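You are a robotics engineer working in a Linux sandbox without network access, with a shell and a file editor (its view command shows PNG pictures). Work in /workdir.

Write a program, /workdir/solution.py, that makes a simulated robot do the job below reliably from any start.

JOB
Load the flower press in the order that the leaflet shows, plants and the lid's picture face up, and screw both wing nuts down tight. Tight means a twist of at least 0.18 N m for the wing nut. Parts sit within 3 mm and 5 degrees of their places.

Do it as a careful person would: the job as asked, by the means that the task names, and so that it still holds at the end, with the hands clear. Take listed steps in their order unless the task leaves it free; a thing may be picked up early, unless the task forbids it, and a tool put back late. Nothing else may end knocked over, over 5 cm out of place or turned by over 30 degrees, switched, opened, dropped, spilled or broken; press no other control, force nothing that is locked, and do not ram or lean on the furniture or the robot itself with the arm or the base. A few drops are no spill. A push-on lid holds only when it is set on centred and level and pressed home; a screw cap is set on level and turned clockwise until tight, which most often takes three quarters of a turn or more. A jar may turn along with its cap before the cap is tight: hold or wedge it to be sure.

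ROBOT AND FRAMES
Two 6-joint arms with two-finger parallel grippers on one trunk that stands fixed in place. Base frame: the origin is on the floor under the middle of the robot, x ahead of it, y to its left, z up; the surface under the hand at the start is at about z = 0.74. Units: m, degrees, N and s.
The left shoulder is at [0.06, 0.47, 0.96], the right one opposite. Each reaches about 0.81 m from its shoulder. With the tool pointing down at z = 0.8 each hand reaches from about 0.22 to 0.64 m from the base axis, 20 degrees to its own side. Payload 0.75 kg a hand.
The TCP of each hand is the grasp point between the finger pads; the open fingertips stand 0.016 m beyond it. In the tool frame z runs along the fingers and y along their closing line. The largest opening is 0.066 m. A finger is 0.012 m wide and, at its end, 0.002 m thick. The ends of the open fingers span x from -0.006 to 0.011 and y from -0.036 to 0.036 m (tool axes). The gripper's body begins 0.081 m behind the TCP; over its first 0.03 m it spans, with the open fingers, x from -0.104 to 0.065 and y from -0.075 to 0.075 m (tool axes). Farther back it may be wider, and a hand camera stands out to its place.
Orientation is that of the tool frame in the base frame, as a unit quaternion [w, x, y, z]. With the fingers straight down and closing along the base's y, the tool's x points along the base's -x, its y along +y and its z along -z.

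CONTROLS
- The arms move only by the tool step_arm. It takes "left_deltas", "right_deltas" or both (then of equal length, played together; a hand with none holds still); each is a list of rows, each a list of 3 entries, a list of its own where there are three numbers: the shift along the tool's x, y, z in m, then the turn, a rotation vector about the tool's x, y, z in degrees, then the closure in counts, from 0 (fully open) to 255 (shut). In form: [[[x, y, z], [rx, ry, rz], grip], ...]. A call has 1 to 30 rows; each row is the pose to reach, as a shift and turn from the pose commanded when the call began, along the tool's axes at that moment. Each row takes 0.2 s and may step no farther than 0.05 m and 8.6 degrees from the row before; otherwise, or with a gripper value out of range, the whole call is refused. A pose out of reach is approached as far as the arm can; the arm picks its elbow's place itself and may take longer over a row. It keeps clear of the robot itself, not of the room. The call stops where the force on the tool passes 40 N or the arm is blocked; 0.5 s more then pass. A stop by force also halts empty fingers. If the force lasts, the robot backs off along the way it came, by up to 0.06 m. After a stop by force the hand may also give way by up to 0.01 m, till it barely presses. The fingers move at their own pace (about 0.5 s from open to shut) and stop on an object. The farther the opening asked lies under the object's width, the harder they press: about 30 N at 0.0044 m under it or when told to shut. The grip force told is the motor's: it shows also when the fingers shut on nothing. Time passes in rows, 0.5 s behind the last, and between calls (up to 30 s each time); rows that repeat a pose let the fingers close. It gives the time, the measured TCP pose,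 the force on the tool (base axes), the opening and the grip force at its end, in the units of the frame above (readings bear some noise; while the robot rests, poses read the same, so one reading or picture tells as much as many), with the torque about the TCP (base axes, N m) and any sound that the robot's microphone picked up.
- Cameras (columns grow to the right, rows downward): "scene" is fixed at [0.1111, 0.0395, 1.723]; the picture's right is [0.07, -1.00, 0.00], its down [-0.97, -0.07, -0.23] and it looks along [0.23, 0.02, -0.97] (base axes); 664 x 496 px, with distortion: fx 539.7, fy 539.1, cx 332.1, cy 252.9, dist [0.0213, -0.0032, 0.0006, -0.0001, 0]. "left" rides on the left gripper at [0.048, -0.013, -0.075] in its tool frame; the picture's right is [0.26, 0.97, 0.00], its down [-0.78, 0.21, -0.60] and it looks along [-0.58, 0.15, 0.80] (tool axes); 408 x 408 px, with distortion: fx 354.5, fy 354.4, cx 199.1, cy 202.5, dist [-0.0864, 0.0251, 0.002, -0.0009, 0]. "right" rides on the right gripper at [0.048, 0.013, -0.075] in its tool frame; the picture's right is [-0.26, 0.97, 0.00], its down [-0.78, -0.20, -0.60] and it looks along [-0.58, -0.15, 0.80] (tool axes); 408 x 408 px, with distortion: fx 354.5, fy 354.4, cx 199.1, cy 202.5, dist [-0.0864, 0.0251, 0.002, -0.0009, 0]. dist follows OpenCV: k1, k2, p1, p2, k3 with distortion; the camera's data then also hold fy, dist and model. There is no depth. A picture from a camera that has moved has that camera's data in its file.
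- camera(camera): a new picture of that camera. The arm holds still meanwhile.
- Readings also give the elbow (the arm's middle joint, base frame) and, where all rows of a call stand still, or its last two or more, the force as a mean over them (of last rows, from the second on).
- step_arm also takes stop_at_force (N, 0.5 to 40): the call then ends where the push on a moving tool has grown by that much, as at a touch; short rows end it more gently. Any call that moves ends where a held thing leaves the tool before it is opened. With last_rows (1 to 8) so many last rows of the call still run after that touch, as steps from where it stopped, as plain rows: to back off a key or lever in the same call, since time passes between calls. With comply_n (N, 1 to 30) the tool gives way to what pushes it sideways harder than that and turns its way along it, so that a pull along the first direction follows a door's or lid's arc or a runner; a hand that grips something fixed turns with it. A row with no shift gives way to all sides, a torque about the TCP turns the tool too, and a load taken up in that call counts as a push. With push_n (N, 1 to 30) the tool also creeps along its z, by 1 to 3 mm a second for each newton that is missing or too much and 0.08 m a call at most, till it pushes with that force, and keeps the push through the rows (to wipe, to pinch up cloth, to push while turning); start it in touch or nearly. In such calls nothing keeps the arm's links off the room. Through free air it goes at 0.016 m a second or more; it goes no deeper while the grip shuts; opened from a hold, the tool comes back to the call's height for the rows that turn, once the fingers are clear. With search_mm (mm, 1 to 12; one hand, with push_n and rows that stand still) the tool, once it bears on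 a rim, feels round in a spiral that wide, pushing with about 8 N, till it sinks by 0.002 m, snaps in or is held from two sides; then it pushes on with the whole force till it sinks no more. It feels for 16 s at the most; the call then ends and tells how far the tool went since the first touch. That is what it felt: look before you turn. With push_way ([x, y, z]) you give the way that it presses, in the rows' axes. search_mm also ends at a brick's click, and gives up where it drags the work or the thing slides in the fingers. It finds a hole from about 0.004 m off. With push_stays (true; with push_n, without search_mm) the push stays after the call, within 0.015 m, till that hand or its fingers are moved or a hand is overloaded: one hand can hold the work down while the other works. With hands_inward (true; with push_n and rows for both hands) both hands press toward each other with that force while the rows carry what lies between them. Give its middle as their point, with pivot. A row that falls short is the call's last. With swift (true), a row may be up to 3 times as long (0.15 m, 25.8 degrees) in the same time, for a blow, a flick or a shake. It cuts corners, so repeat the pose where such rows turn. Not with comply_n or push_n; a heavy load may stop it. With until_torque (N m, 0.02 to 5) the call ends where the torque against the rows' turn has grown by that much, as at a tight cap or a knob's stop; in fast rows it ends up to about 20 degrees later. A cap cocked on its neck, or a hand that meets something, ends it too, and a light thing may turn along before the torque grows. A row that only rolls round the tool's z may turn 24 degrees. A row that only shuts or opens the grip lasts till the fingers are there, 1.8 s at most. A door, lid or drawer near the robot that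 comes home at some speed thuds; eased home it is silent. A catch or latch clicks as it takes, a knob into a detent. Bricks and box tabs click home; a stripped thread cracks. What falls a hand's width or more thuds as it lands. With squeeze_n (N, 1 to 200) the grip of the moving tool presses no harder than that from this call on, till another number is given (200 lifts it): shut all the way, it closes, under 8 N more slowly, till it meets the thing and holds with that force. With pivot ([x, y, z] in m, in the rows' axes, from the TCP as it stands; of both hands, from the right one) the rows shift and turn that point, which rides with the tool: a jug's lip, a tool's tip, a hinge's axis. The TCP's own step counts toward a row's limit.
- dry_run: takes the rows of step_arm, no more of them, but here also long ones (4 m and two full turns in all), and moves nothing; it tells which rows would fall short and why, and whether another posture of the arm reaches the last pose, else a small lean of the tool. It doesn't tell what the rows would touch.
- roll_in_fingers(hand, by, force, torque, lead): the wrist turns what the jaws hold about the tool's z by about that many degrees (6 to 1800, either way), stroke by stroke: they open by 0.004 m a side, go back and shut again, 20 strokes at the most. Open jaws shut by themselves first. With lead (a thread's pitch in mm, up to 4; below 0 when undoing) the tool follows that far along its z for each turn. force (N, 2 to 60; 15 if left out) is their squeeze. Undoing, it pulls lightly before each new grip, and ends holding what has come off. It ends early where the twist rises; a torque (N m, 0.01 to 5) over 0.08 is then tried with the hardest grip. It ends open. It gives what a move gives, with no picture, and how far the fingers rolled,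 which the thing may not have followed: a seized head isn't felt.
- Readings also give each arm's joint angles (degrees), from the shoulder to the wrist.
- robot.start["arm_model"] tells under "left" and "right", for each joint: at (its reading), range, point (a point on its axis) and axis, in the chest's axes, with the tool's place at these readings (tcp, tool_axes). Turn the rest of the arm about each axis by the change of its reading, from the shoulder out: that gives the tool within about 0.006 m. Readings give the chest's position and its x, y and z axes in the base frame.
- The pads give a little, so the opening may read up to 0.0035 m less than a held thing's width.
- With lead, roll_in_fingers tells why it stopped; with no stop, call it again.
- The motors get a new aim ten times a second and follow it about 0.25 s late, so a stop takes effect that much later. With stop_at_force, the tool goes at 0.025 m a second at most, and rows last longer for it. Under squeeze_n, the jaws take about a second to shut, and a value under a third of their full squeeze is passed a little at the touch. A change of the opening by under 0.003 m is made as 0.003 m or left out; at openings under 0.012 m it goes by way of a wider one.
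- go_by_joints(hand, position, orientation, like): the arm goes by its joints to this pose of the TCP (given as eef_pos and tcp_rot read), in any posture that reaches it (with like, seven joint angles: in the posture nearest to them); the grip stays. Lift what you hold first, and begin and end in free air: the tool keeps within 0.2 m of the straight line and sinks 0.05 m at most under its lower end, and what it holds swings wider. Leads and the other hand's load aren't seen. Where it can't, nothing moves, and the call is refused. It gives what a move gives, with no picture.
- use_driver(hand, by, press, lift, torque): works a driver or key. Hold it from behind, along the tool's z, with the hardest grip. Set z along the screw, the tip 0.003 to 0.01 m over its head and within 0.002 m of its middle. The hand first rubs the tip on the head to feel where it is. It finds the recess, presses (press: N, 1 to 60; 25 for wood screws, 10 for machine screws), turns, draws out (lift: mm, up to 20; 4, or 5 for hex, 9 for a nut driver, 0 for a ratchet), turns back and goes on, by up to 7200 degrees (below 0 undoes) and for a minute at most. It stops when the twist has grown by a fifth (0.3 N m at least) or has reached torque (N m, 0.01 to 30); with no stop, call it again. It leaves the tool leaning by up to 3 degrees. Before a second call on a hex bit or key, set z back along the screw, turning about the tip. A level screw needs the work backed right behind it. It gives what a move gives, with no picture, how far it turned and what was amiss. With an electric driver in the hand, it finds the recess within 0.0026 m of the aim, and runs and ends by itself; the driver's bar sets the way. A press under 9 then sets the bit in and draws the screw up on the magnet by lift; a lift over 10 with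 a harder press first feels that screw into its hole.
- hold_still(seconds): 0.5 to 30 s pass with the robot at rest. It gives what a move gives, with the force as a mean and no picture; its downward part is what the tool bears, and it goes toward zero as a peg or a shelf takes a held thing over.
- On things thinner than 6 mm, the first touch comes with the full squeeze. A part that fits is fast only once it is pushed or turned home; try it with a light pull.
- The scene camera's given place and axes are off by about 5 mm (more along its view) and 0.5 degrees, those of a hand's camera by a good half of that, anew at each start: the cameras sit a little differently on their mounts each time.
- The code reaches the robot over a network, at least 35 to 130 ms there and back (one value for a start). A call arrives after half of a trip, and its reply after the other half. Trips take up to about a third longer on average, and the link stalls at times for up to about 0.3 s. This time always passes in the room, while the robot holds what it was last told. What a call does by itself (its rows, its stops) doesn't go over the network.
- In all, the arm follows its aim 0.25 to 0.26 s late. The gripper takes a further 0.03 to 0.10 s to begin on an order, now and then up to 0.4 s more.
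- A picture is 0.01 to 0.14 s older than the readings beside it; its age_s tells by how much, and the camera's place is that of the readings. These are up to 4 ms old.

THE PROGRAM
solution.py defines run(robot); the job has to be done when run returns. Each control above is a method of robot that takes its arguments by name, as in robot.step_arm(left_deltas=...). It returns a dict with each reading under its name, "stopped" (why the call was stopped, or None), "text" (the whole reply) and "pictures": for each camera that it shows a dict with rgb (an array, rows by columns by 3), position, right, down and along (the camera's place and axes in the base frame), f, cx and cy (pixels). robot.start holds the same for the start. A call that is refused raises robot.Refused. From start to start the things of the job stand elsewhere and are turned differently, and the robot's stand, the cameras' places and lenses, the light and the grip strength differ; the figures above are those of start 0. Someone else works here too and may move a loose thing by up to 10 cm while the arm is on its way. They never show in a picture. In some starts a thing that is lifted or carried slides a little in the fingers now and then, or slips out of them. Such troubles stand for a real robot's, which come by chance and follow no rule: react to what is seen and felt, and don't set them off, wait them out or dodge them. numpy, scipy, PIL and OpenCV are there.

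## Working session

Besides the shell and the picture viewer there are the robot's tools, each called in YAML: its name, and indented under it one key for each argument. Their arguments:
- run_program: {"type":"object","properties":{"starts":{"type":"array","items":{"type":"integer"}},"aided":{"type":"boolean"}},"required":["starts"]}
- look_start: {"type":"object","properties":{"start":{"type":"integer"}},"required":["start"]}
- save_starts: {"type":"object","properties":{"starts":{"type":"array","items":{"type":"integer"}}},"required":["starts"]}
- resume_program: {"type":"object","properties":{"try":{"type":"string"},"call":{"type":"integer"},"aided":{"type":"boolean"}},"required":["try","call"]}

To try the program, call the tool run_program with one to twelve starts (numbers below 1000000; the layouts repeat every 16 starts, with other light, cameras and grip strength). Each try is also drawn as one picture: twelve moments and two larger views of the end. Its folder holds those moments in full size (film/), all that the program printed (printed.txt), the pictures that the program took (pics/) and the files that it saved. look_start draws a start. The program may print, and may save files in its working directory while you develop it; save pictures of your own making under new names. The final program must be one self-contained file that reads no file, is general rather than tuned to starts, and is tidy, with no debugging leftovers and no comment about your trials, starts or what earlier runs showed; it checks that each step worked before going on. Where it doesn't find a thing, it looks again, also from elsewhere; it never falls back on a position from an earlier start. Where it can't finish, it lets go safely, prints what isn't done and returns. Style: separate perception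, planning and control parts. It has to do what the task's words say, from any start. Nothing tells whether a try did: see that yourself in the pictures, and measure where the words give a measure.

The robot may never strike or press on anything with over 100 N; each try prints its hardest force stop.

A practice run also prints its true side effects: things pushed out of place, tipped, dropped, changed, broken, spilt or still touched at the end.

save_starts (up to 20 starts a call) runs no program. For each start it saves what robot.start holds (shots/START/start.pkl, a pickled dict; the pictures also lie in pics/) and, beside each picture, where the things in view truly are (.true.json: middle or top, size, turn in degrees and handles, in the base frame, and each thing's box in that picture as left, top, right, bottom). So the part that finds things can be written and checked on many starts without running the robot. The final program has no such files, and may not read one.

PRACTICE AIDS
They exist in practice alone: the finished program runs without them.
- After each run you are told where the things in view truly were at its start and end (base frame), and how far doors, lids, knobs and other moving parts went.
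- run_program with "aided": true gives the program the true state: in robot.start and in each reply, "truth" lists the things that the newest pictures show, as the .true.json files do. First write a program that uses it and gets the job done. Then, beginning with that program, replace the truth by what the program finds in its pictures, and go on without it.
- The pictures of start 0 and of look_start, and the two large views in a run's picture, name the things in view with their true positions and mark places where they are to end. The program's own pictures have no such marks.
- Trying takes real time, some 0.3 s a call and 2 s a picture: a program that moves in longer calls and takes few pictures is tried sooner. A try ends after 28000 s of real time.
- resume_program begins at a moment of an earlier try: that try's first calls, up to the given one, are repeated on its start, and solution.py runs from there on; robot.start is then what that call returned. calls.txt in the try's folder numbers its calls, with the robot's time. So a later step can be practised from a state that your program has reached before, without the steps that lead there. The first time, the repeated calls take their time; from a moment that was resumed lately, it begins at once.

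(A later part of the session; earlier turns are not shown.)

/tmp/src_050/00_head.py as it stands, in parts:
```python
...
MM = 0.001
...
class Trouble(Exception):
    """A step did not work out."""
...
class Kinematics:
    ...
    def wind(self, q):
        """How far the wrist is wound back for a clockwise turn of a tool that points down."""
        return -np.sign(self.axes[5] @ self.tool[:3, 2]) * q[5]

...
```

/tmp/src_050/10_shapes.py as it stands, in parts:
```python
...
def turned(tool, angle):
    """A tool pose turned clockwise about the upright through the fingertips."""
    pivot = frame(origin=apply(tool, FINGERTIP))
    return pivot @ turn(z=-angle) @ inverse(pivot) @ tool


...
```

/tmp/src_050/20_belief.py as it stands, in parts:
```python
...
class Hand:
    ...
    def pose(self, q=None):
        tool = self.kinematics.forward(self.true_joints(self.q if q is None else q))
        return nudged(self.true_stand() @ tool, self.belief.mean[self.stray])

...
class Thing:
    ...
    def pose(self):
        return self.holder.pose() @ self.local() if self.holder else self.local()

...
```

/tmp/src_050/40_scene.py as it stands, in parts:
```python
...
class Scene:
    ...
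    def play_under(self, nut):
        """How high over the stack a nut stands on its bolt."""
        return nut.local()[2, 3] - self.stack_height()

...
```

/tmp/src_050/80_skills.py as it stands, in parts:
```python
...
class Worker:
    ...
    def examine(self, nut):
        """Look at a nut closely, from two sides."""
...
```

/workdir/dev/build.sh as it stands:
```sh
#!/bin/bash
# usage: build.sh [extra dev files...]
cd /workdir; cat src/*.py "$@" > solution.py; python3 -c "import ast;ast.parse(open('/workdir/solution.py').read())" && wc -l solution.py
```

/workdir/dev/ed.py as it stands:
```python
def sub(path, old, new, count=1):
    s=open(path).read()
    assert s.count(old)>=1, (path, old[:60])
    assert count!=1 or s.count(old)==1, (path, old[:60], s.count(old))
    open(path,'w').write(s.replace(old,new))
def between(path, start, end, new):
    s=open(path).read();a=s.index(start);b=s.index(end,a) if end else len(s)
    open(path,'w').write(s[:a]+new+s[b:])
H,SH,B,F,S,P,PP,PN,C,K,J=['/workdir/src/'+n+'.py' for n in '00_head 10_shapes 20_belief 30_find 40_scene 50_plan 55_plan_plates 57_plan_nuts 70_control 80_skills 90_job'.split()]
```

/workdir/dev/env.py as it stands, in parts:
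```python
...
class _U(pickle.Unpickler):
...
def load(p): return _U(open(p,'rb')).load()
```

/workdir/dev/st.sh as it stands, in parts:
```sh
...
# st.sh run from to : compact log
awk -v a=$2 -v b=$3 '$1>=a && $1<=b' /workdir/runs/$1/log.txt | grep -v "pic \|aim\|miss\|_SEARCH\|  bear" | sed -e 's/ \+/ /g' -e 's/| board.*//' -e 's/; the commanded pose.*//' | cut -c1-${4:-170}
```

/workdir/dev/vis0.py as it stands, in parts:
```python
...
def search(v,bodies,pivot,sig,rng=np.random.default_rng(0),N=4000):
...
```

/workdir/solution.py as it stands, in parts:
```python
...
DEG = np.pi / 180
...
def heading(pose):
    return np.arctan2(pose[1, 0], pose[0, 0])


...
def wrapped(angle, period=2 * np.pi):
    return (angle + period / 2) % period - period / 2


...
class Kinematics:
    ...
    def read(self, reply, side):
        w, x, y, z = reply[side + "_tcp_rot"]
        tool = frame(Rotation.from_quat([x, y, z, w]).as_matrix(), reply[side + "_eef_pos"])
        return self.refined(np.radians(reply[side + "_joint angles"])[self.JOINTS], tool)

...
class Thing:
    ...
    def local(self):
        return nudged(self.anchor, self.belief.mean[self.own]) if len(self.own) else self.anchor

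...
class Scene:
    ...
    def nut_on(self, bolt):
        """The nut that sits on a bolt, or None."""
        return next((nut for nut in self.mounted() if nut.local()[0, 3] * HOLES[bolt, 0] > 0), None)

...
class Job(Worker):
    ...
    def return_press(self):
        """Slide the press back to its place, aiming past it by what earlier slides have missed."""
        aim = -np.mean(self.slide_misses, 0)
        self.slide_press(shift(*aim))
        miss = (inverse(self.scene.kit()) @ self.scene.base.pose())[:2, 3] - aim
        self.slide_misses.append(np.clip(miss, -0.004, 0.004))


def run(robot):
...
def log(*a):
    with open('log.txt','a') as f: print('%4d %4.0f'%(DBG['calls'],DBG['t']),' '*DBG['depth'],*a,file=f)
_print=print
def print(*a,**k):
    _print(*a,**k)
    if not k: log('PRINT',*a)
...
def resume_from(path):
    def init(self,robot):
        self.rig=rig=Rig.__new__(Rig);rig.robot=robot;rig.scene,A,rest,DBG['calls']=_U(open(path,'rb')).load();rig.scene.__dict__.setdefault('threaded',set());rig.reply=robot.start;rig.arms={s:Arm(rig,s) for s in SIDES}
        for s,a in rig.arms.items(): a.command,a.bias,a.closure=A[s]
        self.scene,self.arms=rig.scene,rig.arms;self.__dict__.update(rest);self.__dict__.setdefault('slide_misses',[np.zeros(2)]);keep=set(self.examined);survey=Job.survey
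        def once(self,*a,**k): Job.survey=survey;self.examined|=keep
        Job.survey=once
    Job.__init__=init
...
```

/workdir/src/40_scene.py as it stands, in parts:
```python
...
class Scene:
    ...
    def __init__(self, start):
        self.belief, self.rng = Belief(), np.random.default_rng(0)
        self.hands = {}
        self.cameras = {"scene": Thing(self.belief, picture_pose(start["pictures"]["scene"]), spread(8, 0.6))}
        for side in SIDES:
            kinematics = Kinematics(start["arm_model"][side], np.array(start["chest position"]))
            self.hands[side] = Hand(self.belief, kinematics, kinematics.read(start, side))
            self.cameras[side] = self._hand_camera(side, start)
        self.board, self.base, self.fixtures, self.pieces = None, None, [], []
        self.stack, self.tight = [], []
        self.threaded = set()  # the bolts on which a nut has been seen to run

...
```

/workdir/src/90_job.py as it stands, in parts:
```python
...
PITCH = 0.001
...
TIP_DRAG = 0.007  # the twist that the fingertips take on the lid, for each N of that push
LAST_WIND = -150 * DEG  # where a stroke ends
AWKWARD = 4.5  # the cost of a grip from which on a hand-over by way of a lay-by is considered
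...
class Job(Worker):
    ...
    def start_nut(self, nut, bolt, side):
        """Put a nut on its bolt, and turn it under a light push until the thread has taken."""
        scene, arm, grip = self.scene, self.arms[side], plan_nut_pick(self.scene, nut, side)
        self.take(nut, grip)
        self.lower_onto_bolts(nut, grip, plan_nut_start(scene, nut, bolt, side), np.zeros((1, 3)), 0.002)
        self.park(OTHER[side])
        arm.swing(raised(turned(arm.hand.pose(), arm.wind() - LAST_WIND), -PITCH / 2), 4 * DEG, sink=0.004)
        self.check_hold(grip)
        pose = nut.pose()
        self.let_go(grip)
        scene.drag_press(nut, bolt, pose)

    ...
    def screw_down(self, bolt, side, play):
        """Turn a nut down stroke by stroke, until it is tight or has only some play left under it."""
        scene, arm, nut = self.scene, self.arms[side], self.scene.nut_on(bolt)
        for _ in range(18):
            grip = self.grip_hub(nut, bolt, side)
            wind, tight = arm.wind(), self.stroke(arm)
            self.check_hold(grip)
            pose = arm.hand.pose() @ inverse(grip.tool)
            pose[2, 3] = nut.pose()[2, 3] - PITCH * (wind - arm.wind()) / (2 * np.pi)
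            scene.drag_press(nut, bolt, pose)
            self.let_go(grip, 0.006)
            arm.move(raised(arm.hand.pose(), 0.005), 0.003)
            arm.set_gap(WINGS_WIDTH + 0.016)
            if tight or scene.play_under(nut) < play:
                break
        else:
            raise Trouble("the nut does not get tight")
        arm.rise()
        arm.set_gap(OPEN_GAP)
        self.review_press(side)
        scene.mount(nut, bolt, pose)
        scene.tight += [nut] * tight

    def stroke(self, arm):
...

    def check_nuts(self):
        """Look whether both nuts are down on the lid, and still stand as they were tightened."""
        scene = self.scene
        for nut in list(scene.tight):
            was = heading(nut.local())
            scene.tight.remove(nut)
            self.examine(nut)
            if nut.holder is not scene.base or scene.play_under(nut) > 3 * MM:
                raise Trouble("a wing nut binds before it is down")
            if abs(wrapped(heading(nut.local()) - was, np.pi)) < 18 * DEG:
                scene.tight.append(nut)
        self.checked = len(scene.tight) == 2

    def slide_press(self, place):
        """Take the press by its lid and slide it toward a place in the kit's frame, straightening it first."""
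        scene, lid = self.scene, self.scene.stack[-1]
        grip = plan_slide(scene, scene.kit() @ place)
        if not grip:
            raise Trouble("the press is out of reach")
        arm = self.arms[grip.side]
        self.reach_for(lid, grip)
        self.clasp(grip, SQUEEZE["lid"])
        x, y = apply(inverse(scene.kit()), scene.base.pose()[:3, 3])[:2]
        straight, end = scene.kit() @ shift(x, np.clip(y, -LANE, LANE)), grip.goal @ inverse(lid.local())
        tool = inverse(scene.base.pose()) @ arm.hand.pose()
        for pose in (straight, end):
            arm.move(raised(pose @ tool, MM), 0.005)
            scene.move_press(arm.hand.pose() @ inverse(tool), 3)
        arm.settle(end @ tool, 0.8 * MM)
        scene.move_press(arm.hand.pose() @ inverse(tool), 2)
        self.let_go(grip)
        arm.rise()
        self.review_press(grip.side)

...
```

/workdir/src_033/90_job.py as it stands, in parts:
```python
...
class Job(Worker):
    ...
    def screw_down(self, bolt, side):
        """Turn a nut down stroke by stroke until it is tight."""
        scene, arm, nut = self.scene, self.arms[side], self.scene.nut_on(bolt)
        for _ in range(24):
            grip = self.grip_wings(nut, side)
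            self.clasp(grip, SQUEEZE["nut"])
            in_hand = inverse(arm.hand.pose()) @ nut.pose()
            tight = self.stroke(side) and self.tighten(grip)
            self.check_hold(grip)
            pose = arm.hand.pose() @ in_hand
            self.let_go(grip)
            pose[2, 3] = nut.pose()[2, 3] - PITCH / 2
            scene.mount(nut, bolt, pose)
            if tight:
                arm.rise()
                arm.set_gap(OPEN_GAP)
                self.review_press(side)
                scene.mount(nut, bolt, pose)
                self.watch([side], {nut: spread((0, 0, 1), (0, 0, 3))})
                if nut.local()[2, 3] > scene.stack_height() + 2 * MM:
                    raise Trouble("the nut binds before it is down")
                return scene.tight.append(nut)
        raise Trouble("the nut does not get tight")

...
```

```bash
cd /workdir; grep -v "pic \|  vs \|bear " runs/052_start134/log.txt | cut -c1-170 | awk '/SENT/{k=$0; sub(/.*base/,"",k); if(k==p) next; p=k} {print}' | tail -n +151 | sed 's/| board.*//' 
```

```text
 889 1952  WAIT base [512 215 769] y-80 | nut1 z796 rel 82 | nut0 z796 rel 113 
 891 1958  WAIT base [512 215 769] y-80 | nut1 z796 rel 82 | nut0 z796 rel 113 
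 893 1964  WAIT base [512 215 769] y-80 | nut1 z796 rel 82 | nut0 z796 rel 113 
 894 1970  SLIDE_PRESS [-0. -0.  0.]
 904 1983    SENT n3 wind -48 gap 55.1 base [513 216 769] y-80 | nut1 z796 rel 82 | nut0 z796 rel 113 
 905 1984    SENT n4 wind -59 gap 55.1 base [513 216 769] y-91 | nut1 z796 rel 82 | nut0 z796 rel 113 
 906 1986    SENT n4 wind -57 gap 55.1 base [506 205 769] y-91 | nut1 z796 rel 82 | nut0 z796 rel 113 
 907 1986    SENT n2 wind -57 gap 55.1 base [507 205 769] y-90 | nut1 z796 rel 81 | nut0 z796 rel 112 
 908 1988    SENT n2 wind -57 gap 55.1 base [506 206 769] y-90 | nut1 z796 rel 81 | nut0 z796 rel 113 
 913 1995    FIND_PRESS 
 913 1995    -> True
 913 1995  SLIDE_PRESS [ 0.7 -0.6  0. ]
 923 2009    SENT n3 wind -57 gap 55.1 base [507 206 769] y-90 | nut1 z796 rel 81 | nut0 z796 rel 113 
 924 2010    SENT n2 wind -57 gap 55.1 base [507 206 769] y-90 | nut1 z796 rel 81 | nut0 z796 rel 112 
 925 2011    SENT n2 wind -57 gap 55.1 base [506 205 769] y-90 | nut1 z796 rel 81 | nut0 z796 rel 113 
 926 2012    SENT n2 wind -57 gap 55.1 base [505 204 769] y-90 | nut1 z796 rel 81 | nut0 z796 rel 113 
 931 2020    FIND_PRESS 
 931 2020    -> True
 931 2020  CHECK_NUTS
 931 2020    EXAMINE nut@[506 266 786] t0
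 936 2029    => nut@[507 265 785] t0
 936 2029    EXAMINE nut@[506 114 787] t1
 941 2039    => nut@[506 113 787] t1
 941 2039  SCREW_DOWN 0 left -inf
 956 2064    SENT n3 wind 25 gap 13.9 base [505 204 769] y-91 | nut1 z796 rel 83 | nut0 z796 rel 114 
 956 2064    STROKE 
 956 2064      twist -0.01 wind 25 gap 13.9 z786.4 [2.4, 0.2, 12.1] base [505 204 769] y-91 | nut1 z796 rel 83 | nut0 z796 rel 114 
 957 2070      SENT n19 wind -39 gap 13.9 base [505 205 769] y-91 | nut1 z796 rel 83 | nut0 z796 rel 50 
 957 2070      twist 0.12 wind -39 gap 13.9 z786.0 [1.4, -0.4, 11.3] base [505 205 769] y-91 | nut1 z796 rel 83 | nut0 z796 rel 50 
 958 2075      SENT n19 wind -103 gap 13.9 base [505 204 769] y-91 | nut1 z796 rel 83 | nut0 z796 rel 345 
 958 2075      twist 0.11 wind -103 gap 13.9 z785.7 [2.0, -0.7, 9.1] base [505 204 769] y-91 | nut1 z796 rel 83 | nut0 z796 rel 345 
 959 2077      TEXT stopped in row 9 (left hand): the torque grew by the amount asked; the commanded pose is now the measured one
 959 2077      SENT n14 wind -129 gap 13.9 base [505 204 769] y-91 | nut1 z796 rel 82 | nut0 z796 rel 323 
 959 2077      TIGHTEN 
 961 2080        SENT n3 wind -128 gap 13.9 base [505 204 769] y-91 | nut1 z796 rel 82 | nut0 z795 rel 323 
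 962 2081        SENT n3 wind -128 gap 13.9 base [504 204 769] y-91 | nut1 z796 rel 82 | nut0 z795 rel 323 
 963 2082        SENT n3 wind -128 gap 13.9 base [504 204 769] y-91 | nut1 z796 rel 83 | nut0 z795 rel 323 
 964 2084        SENT n4 wind -132 gap 14.2 base [504 204 769] y-91 | nut1 z796 rel 82 | nut0 z795 rel 323 
 964 2084        twist 0.28 wind -132 gap 14.2 z785.5 [0.8, -1.0, 24.6] base [504 204 769] y-91 | nut1 z796 rel 82 | nut0 z795 rel 323 
 965 2085        SENT n4 wind -135 gap 14.5 base [503 204 769] y-91 | nut1 z796 rel 82 | nut0 z795 rel 322 
 965 2085        twist 0.32 wind -135 gap 14.5 z785.5 [2.1, -1.4, 24.8] base [503 204 769] y-91 | nut1 z796 rel 82 | nut0 z795 rel 322 
 966 2087        SENT n3 wind -139 gap 14.5 base [499 205 769] y-94 | nut1 z796 rel 82 | nut0 z795 rel 322 
 966 2087        twist 0.49 wind -139 gap 14.5 z785.6 [0.5, -0.6, 24.1] base [499 205 769] y-94 | nut1 z796 rel 82 | nut0 z795 rel 322 
 967 2088        SENT n3 wind -139 gap 14.5 base [498 205 769] y-94 | nut1 z796 rel 82 | nut0 z795 rel 322 
 967 2088        twist 0.41 wind -139 gap 14.5 z785.6 [0.6, -0.7, 26.1] base [498 205 769] y-94 | nut1 z796 rel 82 | nut0 z795 rel 322 
 968 2089        SENT n3 wind -141 gap 14.5 base [496 205 769] y-96 | nut1 z796 rel 82 | nut0 z795 rel 323 
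 968 2089        twist 0.51 wind -141 gap 14.5 z785.5 [1.1, -1.0, 27.7] base [496 205 769] y-96 | nut1 z796 rel 82 | nut0 z795 rel 323 
 969 2090        SENT n3 wind -141 gap 14.5 base [496 205 769] y-96 | nut1 z796 rel 82 | nut0 z795 rel 322 
 969 2090        twist 0.40 wind -141 gap 14.5 z785.6 [2.0, -2.1, 25.7] base [496 205 769] y-96 | nut1 z796 rel 82 | nut0 z795 rel 322 
 970 2092        SENT n3 wind -143 gap 14.5 base [493 205 769] y-98 | nut1 z796 rel 82 | nut0 z795 rel 323 
 970 2092        twist 0.55 wind -143 gap 14.5 z785.6 [-0.4, -1.0, 29.3] base [493 205 769] y-98 | nut1 z796 rel 82 | nut0 z795 rel 323 
 971 2093        SENT n3 wind -143 gap 14.5 base [492 205 769] y-98 | nut1 z796 rel 82 | nut0 z795 rel 322 
 971 2093        twist 0.52 wind -143 gap 14.5 z785.7 [1.1, -2.5, 28.6] base [492 205 769] y-98 | nut1 z796 rel 82 | nut0 z795 rel 322 
 972 2094        SENT n2 wind -143 gap 14.5 base [492 205 769] y-98 | nut1 z796 rel 82 | nut0 z796 rel 322 
 972 2094      -> True
 972 2094    -> True
 973 2096    SENT n3 wind -143 gap 21.5 base [492 203 769] y-98 | nut1 z796 rel 81 | nut0 z796 rel 322 
 974 2097    SENT n3 wind -143 gap 21.5 base [492 203 769] y-98 | nut1 z796 rel 82 | nut0 z796 rel 323 
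 981 2109    FIND_PRESS 
 981 2109    -> True
 982 2109  WAIT base [492 203 769] y-98 | nut1 z796 rel 82 | nut0 z796 rel 323 
 984 2116  WAIT base [492 203 769] y-98 | nut1 z796 rel 82 | nut0 z796 rel 323 
 986 2122  WAIT base [492 203 769] y-98 | nut1 z796 rel 82 | nut0 z796 rel 323 
 988 2127  WAIT base [492 203 769] y-98 | nut1 z796 rel 82 | nut0 z796 rel 323 
 989 2133  SLIDE_PRESS [ 0.6 -0.5  0. ]
1002 2149    SENT n3 wind -64 gap 55.1 base [491 204 769] y-98 | nut1 z796 rel 82 | nut0 z796 rel 323 
1003 2150    SENT n3 wind -56 gap 55.1 base [489 205 770] y-90 | nut1 z796 rel 81 | nut0 z797 rel 322 
1004 2152    SENT n4 wind -57 gap 55.1 base [502 205 770] y-91 | nut1 z796 rel 82 | nut0 z797 rel 323 
1005 2153    SENT n2 wind -57 gap 55.1 base [503 204 769] y-90 | nut1 z796 rel 82 | nut0 z796 rel 323 
1006 2154    SENT n3 wind -57 gap 66.1 base [504 204 769] y-90 | nut1 z796 rel 82 | nut0 z796 rel 323 
1010 2161    FIND_PRESS 
1010 2161    -> True
1010 2161  CHECK_NUTS
1010 2161    EXAMINE nut@[505 112 787] t1
1015 2170    => nut@[505 112 785] t0
1015 2170    EXAMINE nut@[505 265 786] t0
1020 2180    => nut@[505 264 787] t1
1022 2193  PRINT The press is loaded and both wing nuts are tight.
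1022 2193  PRINT calls 1022 robot s 2193 real s 1716 cpu 34
```

```bash
cd /workdir; export OMP_NUM_THREADS=1; cat dev/env.py; cat > /tmp/h.py <<'E'
import re,glob,os,sys
src=open('/workdir/solution.py').read().split("resume_from('/workdir")[0]
os.chdir('/tmp');exec(src)
for d in sorted(glob.glob('/workdir/runs/050_start*')+glob.glob('/workdir/runs/048_start*')):
    L=open(d+'/log.txt').read().split('\n');ev=[];bolt=None;rel={}
    for i,l in enumerate(L):
        m=re.search(r'SCREW_DOWN (\d)',l)
        if m: bolt=int(m.group(1))
        if ' twist ' in l and bolt is not None:
            m=re.search(r'nut%d z(\d+) rel (\d+)'%bolt,l)
            if m: rel[bolt]=int(m.group(2))
        if re.match(r'\s*\d+\s+\d+\s+-> True',l) and 'twist' in L[i-1]: ev.append((int(l.split()[0]),bolt,rel.get(bolt)))
    S=sorted(int(os.path.basename(f)[1:5]) for f in glob.glob(d+'/s[0-9]*.pkl'));out=[]
    for c,b,r in ev:
        res=[]
        for s in [s for s in S if s>c][:4]:
            sc=_U(open(d+'/s%04d.pkl'%s,'rb')).load()[0];n=sc.nut_on(b)
            if n is not None and n in sc.tight: res.append(round(wrapped(heading(n.local())-r*DEG,np.pi)/DEG))
            else: break
        out.append((b,res))
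    _print(d[-12:],out)
E
python3 /tmp/h.py
```

```text
import glob,pickle,sys,time,os
import numpy as np
for f in sorted(glob.glob('/workdir/src/*.py')): exec(compile(open(f).read(),f,'exec'))
np.set_printoptions(precision=2,suppress=True,linewidth=220)
KIND={'corrugated card':'card','pansy blotter':'pansy','fern blotter':'fern','flower press lid':'lid'}
def things_of(t): return t['things'] if isinstance(t,dict) else t
def data(s): return pickle.load(open(glob.glob(f'/workdir/runs/011_start{s}/data.pkl')[0],'rb'))
STARTS=[0,1,2,4,5,6,8,9,13,14,15,40]
def draw(view,fit=None,sc=2,box=None):
    im=cv2.resize((255*(view.image[:,:,::-1]/255)**.75).astype(np.uint8),None,fx=sc,fy=sc,interpolation=cv2.INTER_CUBIC)
    for e in (fit.edges if fit else []):
        if not len(e.points): continue
        u=view.project(apply(e.thing.pose(),e.points));ok=e.found&(abs(e.misses(view.camera.pose(),e.thing.pose()))<1)
        for q,o in zip(u,ok): cv2.circle(im,tuple(np.round(((q+.5)*sc-.5)*16).astype(int)),14,(255,255,0) if o else (255,0,255),-1,cv2.LINE_AA,4)
    return im
def sheet(ims,cols,out='/workdir/view/m.png'):
    H=max(i.shape[0] for i in ims);W=max(i.shape[1] for i in ims);M=np.zeros(((len(ims)+cols-1)//cols*H,cols*W,3),np.uint8)
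    for k,i in enumerate(ims): M[k//cols*H:k//cols*H+i.shape[0],k%cols*W:k%cols*W+i.shape[1]]=i
    cv2.imwrite(out,M)
def md(t): return t/spread(1,1)
class _U(pickle.Unpickler):
    def persistent_load(self,k): return eval(k,globals())
def load(p): return _U(open(p,'rb')).load()
048_start112 [(0, [-8, -8, -8]), (1, [-7, -1, 0, 0]), (0, [-9, -9])]
048_start114 [(0, [-4, -4, -4, -4]), (1, [-8, 1, 1])]
048_start115 [(0, [-3, -3, -3]), (1, [-4, 2])]
048_start116 [(1, [-9, 2, 2, 3]), (0, [-7, -7, 0, 0])]
048_start118 [(0, [-4, -4, -4]), (1, [-6, 0])]
048_start120 []
048_start121 [(0, [-4, -4, -1, -1]), (1, [-7, 1])]
048_start122 [(0, [-6, -6, -6, -6]), (1, [-6, 1, 1])]
048_start123 [(0, [-7, -7, -7, -7]), (1, [-7, 1])]
048_start124 [(0, [-8, -8, -5, -5]), (1, [-9, 1, 1, 1]), (0, [-2, -2])]
048_start125 [(0, [-9, -9, -9, -9]), (1, [-5, 1, 2, 2]), (0, [-5, -5, -5])]
048_start127 [(0, [-3, -2, 0, 0]), (1, [-7, -1, -1, -1])]
050_start128 [(0, [-5, -5, -7, -7]), (1, [-2, 1, 1, 1]), (0, [-4, -4])]
050_start129 [(0, [-6, -6, -6]), (1, [-4, 1])]
050_start132 [(1, [-4, 4, 4, 4]), (0, [-5, 1])]
050_start133 [(0, [-5, -5, -5]), (1, [-7, 0, 1, 1]), (0, [-5, -5])]
050_start134 []
050_start135 [(0, [-4, -4, -4, -4]), (1, [-5, 1])]
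050_start136 [(0, [-8, -8, -9, -9]), (1, [-5, -1, 0, 0])]
050_start140 [(0, [-6, -6, -6, -6]), (1, [-5, 1, 1])]
050_start141 [(0, [-9, -9, -6, -5]), (1, [-4, 1, 1])]
050_start142 [(0, [-5, 3, 3, 3]), (1, [-9, 2])]
050_start143 [(0, [-4, -4, 3, 3]), (1, [-5, 1, 1])]
050_start152 [(0, [-5, -5, -5, -5]), (1, [-5, 1, 1, -7]), (0, [-7, -7])]
```

```bash
cd /workdir; for r in 142 128 140; do echo "=== $r"; n=$(grep -n "PRINT Trying" runs/050_start$r/log.txt | head -1 | cut -d: -f1); sed -n "$((n-26)),$((n+1))p" runs/050_start$r/log.txt | cut -c1-200; grep "PRINT" runs/050_start$r/log.txt; done
```

```text
=== 142
 825 1744      bear 12 z789.9 [0.3, -0.3, 0.5] base [437 237 769] y-95 | nut1 z796 rel 168 | nut0 z796 rel 328 | board [405 207] y-90
 826 1746      bear 12 z789.6 [-0.3, -0.1, 0.9] base [437 237 769] y-95 | nut1 z796 rel 168 | nut0 z796 rel 328 | board [405 207] y-90
 827 1747      bear 12 z785.9 [0.5, -1.2, 5.2] base [437 237 769] y-95 | nut1 z796 rel 168 | nut0 z796 rel 328 | board [405 207] y-90
 828 1748      bear 12 z785.9 [0.7, -1.0, 7.4] base [437 237 769] y-95 | nut1 z796 rel 168 | nut0 z796 rel 328 | board [405 207] y-90
 829 1749      bear 12 z785.6 [0.2, -0.5, 9.1] base [437 237 769] y-95 | nut1 z796 rel 168 | nut0 z796 rel 328 | board [405 207] y-90
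 830 1750    STROKE 
 830 1750      twist 0.00 wind 90 gap 14.0 z785.6 [-0.5, 0.6, 10.3] base [437 238 769] y-95 | nut1 z796 rel 168 | nut0 z796 rel 328 | board [405 207] y-90
 831 1757      twist 0.05 wind 26 gap 14.0 z785.4 [-1.3, -0.5, 9.9] base [437 238 769] y-95 | nut1 z796 rel 104 | nut0 z796 rel 328 | board [405 207] y-90
 832 1761      twist 0.17 wind -38 gap 14.0 z785.1 [-0.6, -1.3, 13.2] base [437 239 769] y-95 | nut1 z796 rel 40 | nut0 z796 rel 328 | board [405 207] y-90
 833 1765      twist 0.11 wind -90 gap 14.0 z785.2 [-1.3, -1.2, 13.0] base [437 239 769] y-95 | nut1 z796 rel 347 | nut0 z796 rel 328 | board [405 207] y-90
 833 1765    -> False
 839 1775    _SEARCH nut@[420 166 786] t0 [420.4 165.6 786. ] 
 839 1775    -> True
 839 1775    pic left 0.91 164 | nut 73/86
 844 1782      bear 12 z789.9 [1.2, -0.5, 0.5] base [436 240 769] y-96 | nut1 z796 rel 348 | nut0 z796 rel 329 | board [405 207] y-90
 845 1783      bear 12 z786.8 [-1.0, 2.3, -0.1] base [436 240 769] y-96 | nut1 z796 rel 348 | nut0 z796 rel 329 | board [405 207] y-90
 846 1784      bear 12 z785.5 [1.9, -0.6, 6.2] base [436 240 769] y-96 | nut1 z796 rel 348 | nut0 z796 rel 329 | board [405 207] y-90
 847 1785      bear 12 z785.4 [0.1, 0.9, 10.5] base [436 240 769] y-96 | nut1 z796 rel 348 | nut0 z796 rel 329 | board [405 207] y-90
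 848 1786    STROKE 
 848 1786      twist 0.02 wind 89 gap 14.0 z785.5 [-0.6, 0.3, 9.2] base [435 241 769] y-96 | nut1 z796 rel 348 | nut0 z796 rel 329 | board [405 207] y-90
 849 1791      TEXT stopped in row 12 (left hand): the torque grew by the amount asked; the commanded pose is now the measured one
 849 1791      TIGHTEN 
 850 1792        TEXT stops so far: 1, the hardest at 40 N stopped in row 3 (left hand): the force on the tool passed its limit at 40 N (the readings are from after the stop); the commanded pose is no
 850 1792        !! the left arm was stopped in row 3 (left hand): the force on the tool passed its limit at 40 N (the readings are from after the stop); the commanded pose is now the measured one
 850 1792      !! the left arm was stopped in row 3 (left hand): the force on the tool passed its limit at 40 N (the readings are from after the stop); the commanded pose is now the measured one
 850 1792    !! the left arm was stopped in row 3 (left hand): the force on the tool passed its limit at 40 N (the readings are from after the stop); the commanded pose is now the measured one
 850 1792  PRINT Trying again, as the left arm was stopped in row 3 (left hand): the force on the tool passed its limit at 40 N (the readings are from after the stop); the commanded pose is now the me
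 850 1792  RECOVER
 850 1792  PRINT Trying again, as the left arm was stopped in row 3 (left hand): the force on the tool passed its limit at 40 N (the readings are from after the stop); the commanded pose is now the measured one
 951 1995  PRINT The press is loaded and both wing nuts are tight.
 951 1995  PRINT calls 951 robot s 1995 real s 3742 cpu 230
=== 128
 434  958      pic left 0.96 162 | nut 96/102
 436  960      pic left 0.97 128 | nut 78/80
 438  963      pic left 0.98 184 | nut 76/79
 438  963        vs nut[0 0 1] y-0 t0/0
 438  963    HOLD_OVER_BOLTS nut@[341 193 793] t0 grip(left w40 lean0 x0 c0.0) [-76.   0.  34.] 
 445  985      pic left 0.86 227 | lid 38/42 nut 68/78 nut 58/80
 445  985      pic right 0.89 494 | base 24/24 lid 125/140 nut 53/74 nut 72/81
 445  985        vs base[0 1 0] y1 t0/0 nut[-1  1 -1] y1 t1/1
 447  990        aim [-0.4 -6.6 -1. ] 13.22
 448  993        aim [1.  1.4 0.8] 3.10
 449  996        aim [-0.  -0.6  1.1] 1.20
 450  999        aim [ 0.5  0.4 -0.4] 1.08
 452  999      pic left 0.91 217 | lid 29/33 nut 76/79 nut 62/76
 452  999      pic right 0.92 501 | base 24/24 lid 126/136 nut 57/76 nut 77/81
 452  999        vs nut[-1  1  0] y1 t1/0
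 452  999      miss [ 0.1 -0.4  0.8] 0.89
 452  999    AT [-0.6 -1.5  4.3]
 459 1025  SCREW_DOWN 0 left 0.0016
 462 1034    _SEARCH nut@[484 173 787] t0 [483.5 173.  787. ] 
 462 1034    -> True
 462 1034    pic left 0.80 200 | nut 52/91 nut 53/60
 466 1040      bear 12 z786.4 [1.2, -1.2, 1.2] base [467  91 769] y-89 | nut0 z801 rel 234 | board [405 105] y-90
 467 1041      bear 12 z786.2 [1.0, -0.5, 5.1] base [467  91 769] y-89 | nut0 z801 rel 234 | board [405 105] y-90
 468 1042      bear 12 z786.2 [2.3, -0.7, 5.8] base [467  91 769] y-89 | nut0 z801 rel 234 | board [405 105] y-90
 469 1043      bear 12 z785.9 [1.0, -0.2, 8.7] base [467  91 769] y-89 | nut0 z801 rel 234 | board [405 105] y-90
 470 1045    !! the left hand does not hold what it should
 470 1045  PRINT Trying again, as the left hand does not hold what it should
 470 1045  RECOVER
 470 1045  PRINT Trying again, as the left hand does not hold what it should
1157 2463  PRINT The press is loaded and both wing nuts are tight.
1157 2463  PRINT calls 1157 robot s 2463 real s 4520 cpu 255
=== 140
 402  882      pic scene 0.94 656 | base 72/84 lid 160/160 nut 72/92
 402  882        vs nut[-1 -2  1] y1 t100/96
 404  884      pic left 0.82 108 | nut 82/100
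 404  884        vs nut[-1 -2  1] y1 t100/96
 410  890      pic left 0.88 110 | nut 88/103
 412  892      pic left 0.96 108 | nut 87/90
 414  894      pic left 0.90 131 | nut 80/91
 414  894        vs nut[ 0 -2  3] y-0 t97/96
 414  894    SET_DOWN nut@[324  74 801] t97 grip(left w40 lean62 x-2 c3.3)->[362 166 748] t14 lean48
 417  906      pic left 0.83 204 | base 29/29 lid 14/29 nut 69/91
 417  906        vs nut[-2 -1  0] y6 t13/13
 422  914  EXAMINE nut@[362 166 748] t14
 426  927    pic left 1.00 241 | 
 428  932    pic left 0.99 130 | 
 429  932    pic left 0.88 215 | nut 85/112
 429  932  => nut@[364 166 746] t0
 429  932    vs nut[-1 -1  0] y1 t0/0
 429  932  START_NUT nut@[408 285 746] t0 0 left
 429  932    TAKE nut@[408 285 746] t0 grip(left w40 lean0 x0 c0.0)
 434  944      pic left 0.98 203 | base 47/47 lid 29/32 nut 41/41
 434  944      pic scene 0.96 814 | base 73/84 lid 160/160 nut 87/101
 434  944      _SEARCH nut@[408 285 746] t0 [407.9 284.9 745.8] 
 434  944      -> False
 434  944        vs nut[-51  33   0] y5 t0/0
 434  944      !! the nut is not where it was
 434  944    !! the nut is not where it was
 434  944  PRINT Trying again, as the nut is not where it was
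 434  944  RECOVER
 434  944  PRINT Trying again, as the nut is not where it was
1094 2329  PRINT The press is loaded and both wing nuts are tight.
1094 2329  PRINT calls 1094 robot s 2329 real s 4122 cpu 267
```

```bash
cd /workdir; export OMP_NUM_THREADS=1; python3 - <<'E'
exec(open('dev/ed.py').read())
sub(J,"LAST_WIND = -150 * DEG  # where a stroke ends","FIRST_TURN = 225 * DEG  # in which the thread takes\nLAST_WIND = -150 * DEG  # where a stroke ends")
sub(J,"turned(arm.hand.pose(), arm.wind() - LAST_WIND), -PITCH / 2)","turned(arm.hand.pose(), FIRST_TURN), -PITCH / 2)")
sub(J,"        scene.tight += [nut] * tight\n","        if tight:\n            scene.tight[nut] = heading(nut.local())\n")
between(J,"    def check_nuts(self):","    def slide_press",'''    def check_nuts(self):
        """Look whether both nuts are down on the lid, and have not turned back since they were tightened."""
        scene = self.scene
        for nut in list(scene.tight):
            was = scene.tight.pop(nut)
            self.examine(nut)
            if nut.holder is not scene.base or scene.play_under(nut) > 3 * MM:
                raise Trouble("a wing nut binds before it is down")
            if abs(wrapped(heading(nut.local()) - was, np.pi)) < 14 * DEG:
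                scene.tight[nut] = was
        self.checked = len(scene.tight) == 2

''')
sub(S,"        self.stack, self.tight = [], []\n","        self.stack = []\n        self.tight = {}  # for each tight nut, its heading on the press when it got so\n")
E
grep -n "\.tight" src/*.py; sed -n '/def check_nuts/,/def slide_press/p' src/90_job.py; cat src/00_head.py
```

```text
src/40_scene.py:23:        self.tight = {}  # for each tight nut, its heading on the press when it got so
src/40_scene.py:258:        self.pieces = [thing for thing in self.pieces if thing.kind != "nut" or thing in self.tight]
src/90_job.py:35:        return bool(self.scene.tight) and self.scene.nut_on(bolt) in self.scene.tight
src/90_job.py:62:        elif len(self.scene.tight) < 2:
src/90_job.py:219:            scene.tight[nut] = heading(nut.local())
src/90_job.py:224:            if self.tighten(arm):
src/90_job.py:259:        for nut in list(scene.tight):
src/90_job.py:260:            was = scene.tight.pop(nut)
src/90_job.py:265:                scene.tight[nut] = was
src/90_job.py:266:        self.checked = len(scene.tight) == 2
    def check_nuts(self):
        """Look whether both nuts are down on the lid, and have not turned back since they were tightened."""
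        scene = self.scene
        for nut in list(scene.tight):
            was = scene.tight.pop(nut)
            self.examine(nut)
            if nut.holder is not scene.base or scene.play_under(nut) > 3 * MM:
                raise Trouble("a wing nut binds before it is down")
            if abs(wrapped(heading(nut.local()) - was, np.pi)) < 14 * DEG:
                scene.tight[nut] = was
        self.checked = len(scene.tight) == 2

    def slide_press(self, place):
"""Load the flower press as its leaflet shows and screw both wing nuts tight.

Parts of this file: geometry, the known shapes, perception, planning, control, and the job itself.
Lengths are in metres and angles in radians, unless a name or a comment says otherwise.
"""
import copy
import functools
import heapq
import itertools

import cv2
import numpy as np
from scipy.spatial import ConvexHull
from scipy.spatial.transform import Rotation

MM = 0.001
DEG = np.pi / 180
SIDES = ("left", "right")
OTHER = {"left": "right", "right": "left"}
UP = np.array([0.0, 0.0, 1.0])


class Trouble(Exception):
    """A step did not work out."""


class Stopped(Trouble):
    """A move was ended early by the robot."""


# ======================================================================================================
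# Geometry: a pose is a 4 x 4 matrix; a twist is a shift and a turn about the pose's own origin
# ======================================================================================================

def unit(v):
    return v / (np.linalg.norm(v, axis=-1, keepdims=True) + 1e-12)


def rotation(v):
    """Rotation matrix of a rotation vector."""
    x, y, z = v
    angle = (x * x + y * y + z * z) ** 0.5 + 1e-12
    k = np.array([[0, -z, y], [z, 0, -x], [-y, x, 0]]) / angle
    return np.eye(3) + np.sin(angle) * k + (1 - np.cos(angle)) * k @ k


def rotation_vector(matrix):
    return Rotation.from_matrix(matrix).as_rotvec()


def frame(axes=None, origin=(0, 0, 0)):
    pose = np.eye(4)
    if axes is not None:
        pose[:3, :3] = axes
    pose[:3, 3] = origin
    return pose


def shift(x=0.0, y=0.0, z=0.0):
    return frame(origin=(x, y, z))


def turn(x=0.0, y=0.0, z=0.0):
    return frame(rotation((x, y, z)))


def inverse(pose):
    return frame(pose[:3, :3].T, -pose[:3, :3].T @ pose[:3, 3])


def apply(pose, points):
    return np.asarray(points) @ pose[:3, :3].T + pose[:3, 3]


def nudged(pose, twist):
    return frame(rotation(twist[3:]) @ pose[:3, :3], pose[:3, 3] + twist[:3])


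def twist_to(goal, pose):
    return np.r_[goal[:3, 3] - pose[:3, 3], rotation_vector(goal[:3, :3] @ pose[:3, :3].T)]


def twists_from(pose, poses):
    return np.c_[poses[:, :3, 3] - pose[:3, 3], Rotation.from_matrix(poses[:, :3, :3] @ pose[:3, :3].T).as_rotvec()]


def raised(pose, height):
    return shift(z=height) @ pose


def heading(pose):
    return np.arctan2(pose[1, 0], pose[0, 0])


def slant(pose):
    return np.arccos(np.clip(pose[2, 2], -1, 1))


def wrapped(angle, period=2 * np.pi):
    return (angle + period / 2) % period - period / 2


def angle_about(axis, start, end):
    """The turn about a unit axis that brings one direction nearest to another."""
    return np.arctan2(axis @ np.cross(start, end), start @ end - (axis @ start) * (axis @ end))


def squared_up(matrix):
    u, _, vt = np.linalg.svd(matrix)
    return u @ vt


def spread(lengths, angles):
    """Standard deviations of a twist, from millimetres and degrees."""
    return np.r_[np.broadcast_to(lengths, 3) * MM, np.broadcast_to(angles, 3) * DEG]


DOWN = turn(y=np.pi)


class Kinematics:
    """One arm as its motors read it: waist, shoulder, elbow, forearm roll, wrist pitch, wrist roll."""

    JOINTS = [0, 1, 3, 4, 5, 6]

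    def __init__(self, model, chest):
        self.zero = np.radians(model["at"])[self.JOINTS]
        self.limits = np.radians(model["range"])[self.JOINTS].T + np.outer([1, -1], [3, 1, 3, 3, 3, 3]) * DEG
        self.axes = unit(np.array(model["axis"])[self.JOINTS])
        self.points = np.array(model["point"])[self.JOINTS] + chest
        self.tool = frame(squared_up(np.transpose(model["tool_axes"])), np.add(model["tcp"], chest))
        self.shoulder, elbow, wrist = self.points[[1, 2, 4]]
        self.upper, self.fore = np.linalg.norm(elbow - self.shoulder), np.linalg.norm(wrist - elbow)
        self.wrist_in_tool = apply(inverse(self.tool), wrist)
        self.big_zero = self.zero[:3] - self._big_joints(wrist)

    def chain(self, q):
        """The tool's pose, and a point on each joint's axis with that axis."""
        axes, origin = np.eye(3), np.zeros(3)
        points, directions = [], []
        for axis, point, angle in zip(self.axes, self.points, q - self.zero):
            points.append(axes @ point + origin)
            directions.append(axes @ axis)
            axes = axes @ rotation(axis * angle)
            origin = points[-1] - axes @ point
        return frame(axes, origin) @ self.tool, np.array(points), np.array(directions)

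    def forward(self, q):
        return self.chain(q)[0]

    def jacobian(self, q):
        tool, points, axes = self.chain(q)
        return np.c_[np.cross(axes, tool[:3, 3] - points), axes].T

    def refined(self, q, tool):
        """Joint angles that agree both with rounded angles and with a rounded tool pose."""
        weight = 1 / spread(0.05, 0.05)
        jacobian = self.jacobian(q) * weight[:, None]
        miss = twist_to(tool, self.forward(q)) * weight
        return q + np.linalg.solve(jacobian.T @ jacobian + np.eye(6) / (0.05 * DEG) ** 2, jacobian.T @ miss)

    def read(self, reply, side):
        w, x, y, z = reply[side + "_tcp_rot"]
        tool = frame(Rotation.from_quat([x, y, z, w]).as_matrix(), reply[side + "_eef_pos"])
        return self.refined(np.radians(reply[side + "_joint angles"])[self.JOINTS], tool)

    def load(self, q):
        """Rough torque of the arm's own weight on each joint, in N m."""
        tool, points, axes = self.chain(q)
        centres = np.array([(points[1] + points[2]) / 2, points[3], apply(tool, (-0.01, 0, -0.11))])
        weights = np.array([[0, 0, 0], [8, 7, 8], [0, 7, 8], [0, 0, 8], [0, 0, 8], [0, 0, 8]])
        levers = weights @ centres - weights.sum(1)[:, None] * points
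        return axes[:, 1] * levers[:, 0] - axes[:, 0] * levers[:, 1]

    def stretch(self, tool):
        return np.linalg.norm(apply(tool, self.wrist_in_tool) - self.shoulder) / (self.upper + self.fore)

    def _big_joints(self, wrist):
        x, y, z = wrist - self.shoulder
        cosine = (x * x + y * y + z * z - self.upper ** 2 - self.fore ** 2) / (2 * self.upper * self.fore)
        bend = np.arccos(np.clip(cosine, -1, 1))
        lean = np.arctan2(np.hypot(x, y), z) - np.arctan2(self.fore * np.sin(bend),
                                                          self.upper + self.fore * np.cos(bend))
        return np.array([self.axes[0, 2] * np.arctan2(y, x), lean, bend])

    def posture(self, tool):
        """Joint angles for a tool pose, elbow up and wrist bent down; limits are not looked at."""
        q = self.zero.copy()
        q[:3] = self.big_zero + self._big_joints(apply(tool, self.wrist_in_tool))
        rest = tool[:3, :3] @ self.tool[:3, :3].T
        for axis, angle in zip(self.axes[:3], q - self.zero):
            rest = rotation(-axis * angle) @ rest
        roll, pitch, spin = self.axes[3:]
        bend = angle_about(pitch, roll, spin)
        by_pitch = np.sign(bend) * np.arccos(np.clip(roll @ rest @ spin, -1, 1)) - bend
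        by_roll = angle_about(roll, rotation(pitch * by_pitch) @ spin, rest @ spin)
        rest = rotation(-pitch * by_pitch) @ rotation(-roll * by_roll) @ rest
        q[3:] = wrapped(q[3:] + [by_roll, by_pitch, angle_about(spin, pitch, rest @ pitch)])
        return q

    def wind(self, q):
        """How far the wrist is wound back for a clockwise turn of a tool that points down."""
        return -np.sign(self.axes[5] @ self.tool[:3, 2]) * q[5]

    def strain(self, q):
        """How awkward a posture is: a nearly straight arm is unsteady, and a wrist near its limits is short of room."""
        return (35 * DEG / (q[2] - self.big_zero[2])) ** 2 + (20 * DEG / q[4]) ** 2 + (q[5] / (150 * DEG)) ** 4

    def comfortable(self, q, margin=0.0):
        """Whether a posture keeps clear of the joints' limits, of full stretch and of a straight wrist."""
        room = margin * DEG * np.array([2, 1, 5, 5, 5, 8])
        inside = np.all(q > self.limits[0] + room) and np.all(q < self.limits[1] - room)
        bent = q[2] - self.big_zero[2] > 16 * DEG + room[2] and q[4] > 12 * DEG + room[4]
        return bool(inside and bent and abs(q[3]) < 125 * DEG - room[3])
```

```bash
cd /workdir; export OMP_NUM_THREADS=1; python3 - <<'E'
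exec(open('dev/ed.py').read())
sub(J,"        self.slide_misses.append(np.clip(miss, -0.004, 0.004))\n","        self.slide_misses.append(np.clip(miss, -0.004, 0.004))\n        self.checked = False\n")
E
dev/build.sh; python3 -c "import solution; print('ok')"; grep -n -i -E "truth|debug|trial|start [0-9]|earlier|open\(|pickle|imwrite|print" solution.py; awk 'length>120' solution.py | wc -l; rm -rf /tmp/src_053; cp -r src /tmp/src_053; md5sum solution.py
```

```text
2745 solution.py
ok
2215:            print("While clearing the hands:", trouble)
2497:                print("Trying again, as", trouble)
2732:        """Slide the press back to its place, aiming past it by what earlier slides have missed."""
2745:    print("Not done: %s." % "; ".join(left) if left else "The press is loaded and both wing nuts are tight.")
0
62ab39ce5b8cc3268bb98849756d2ac2  solution.py
```

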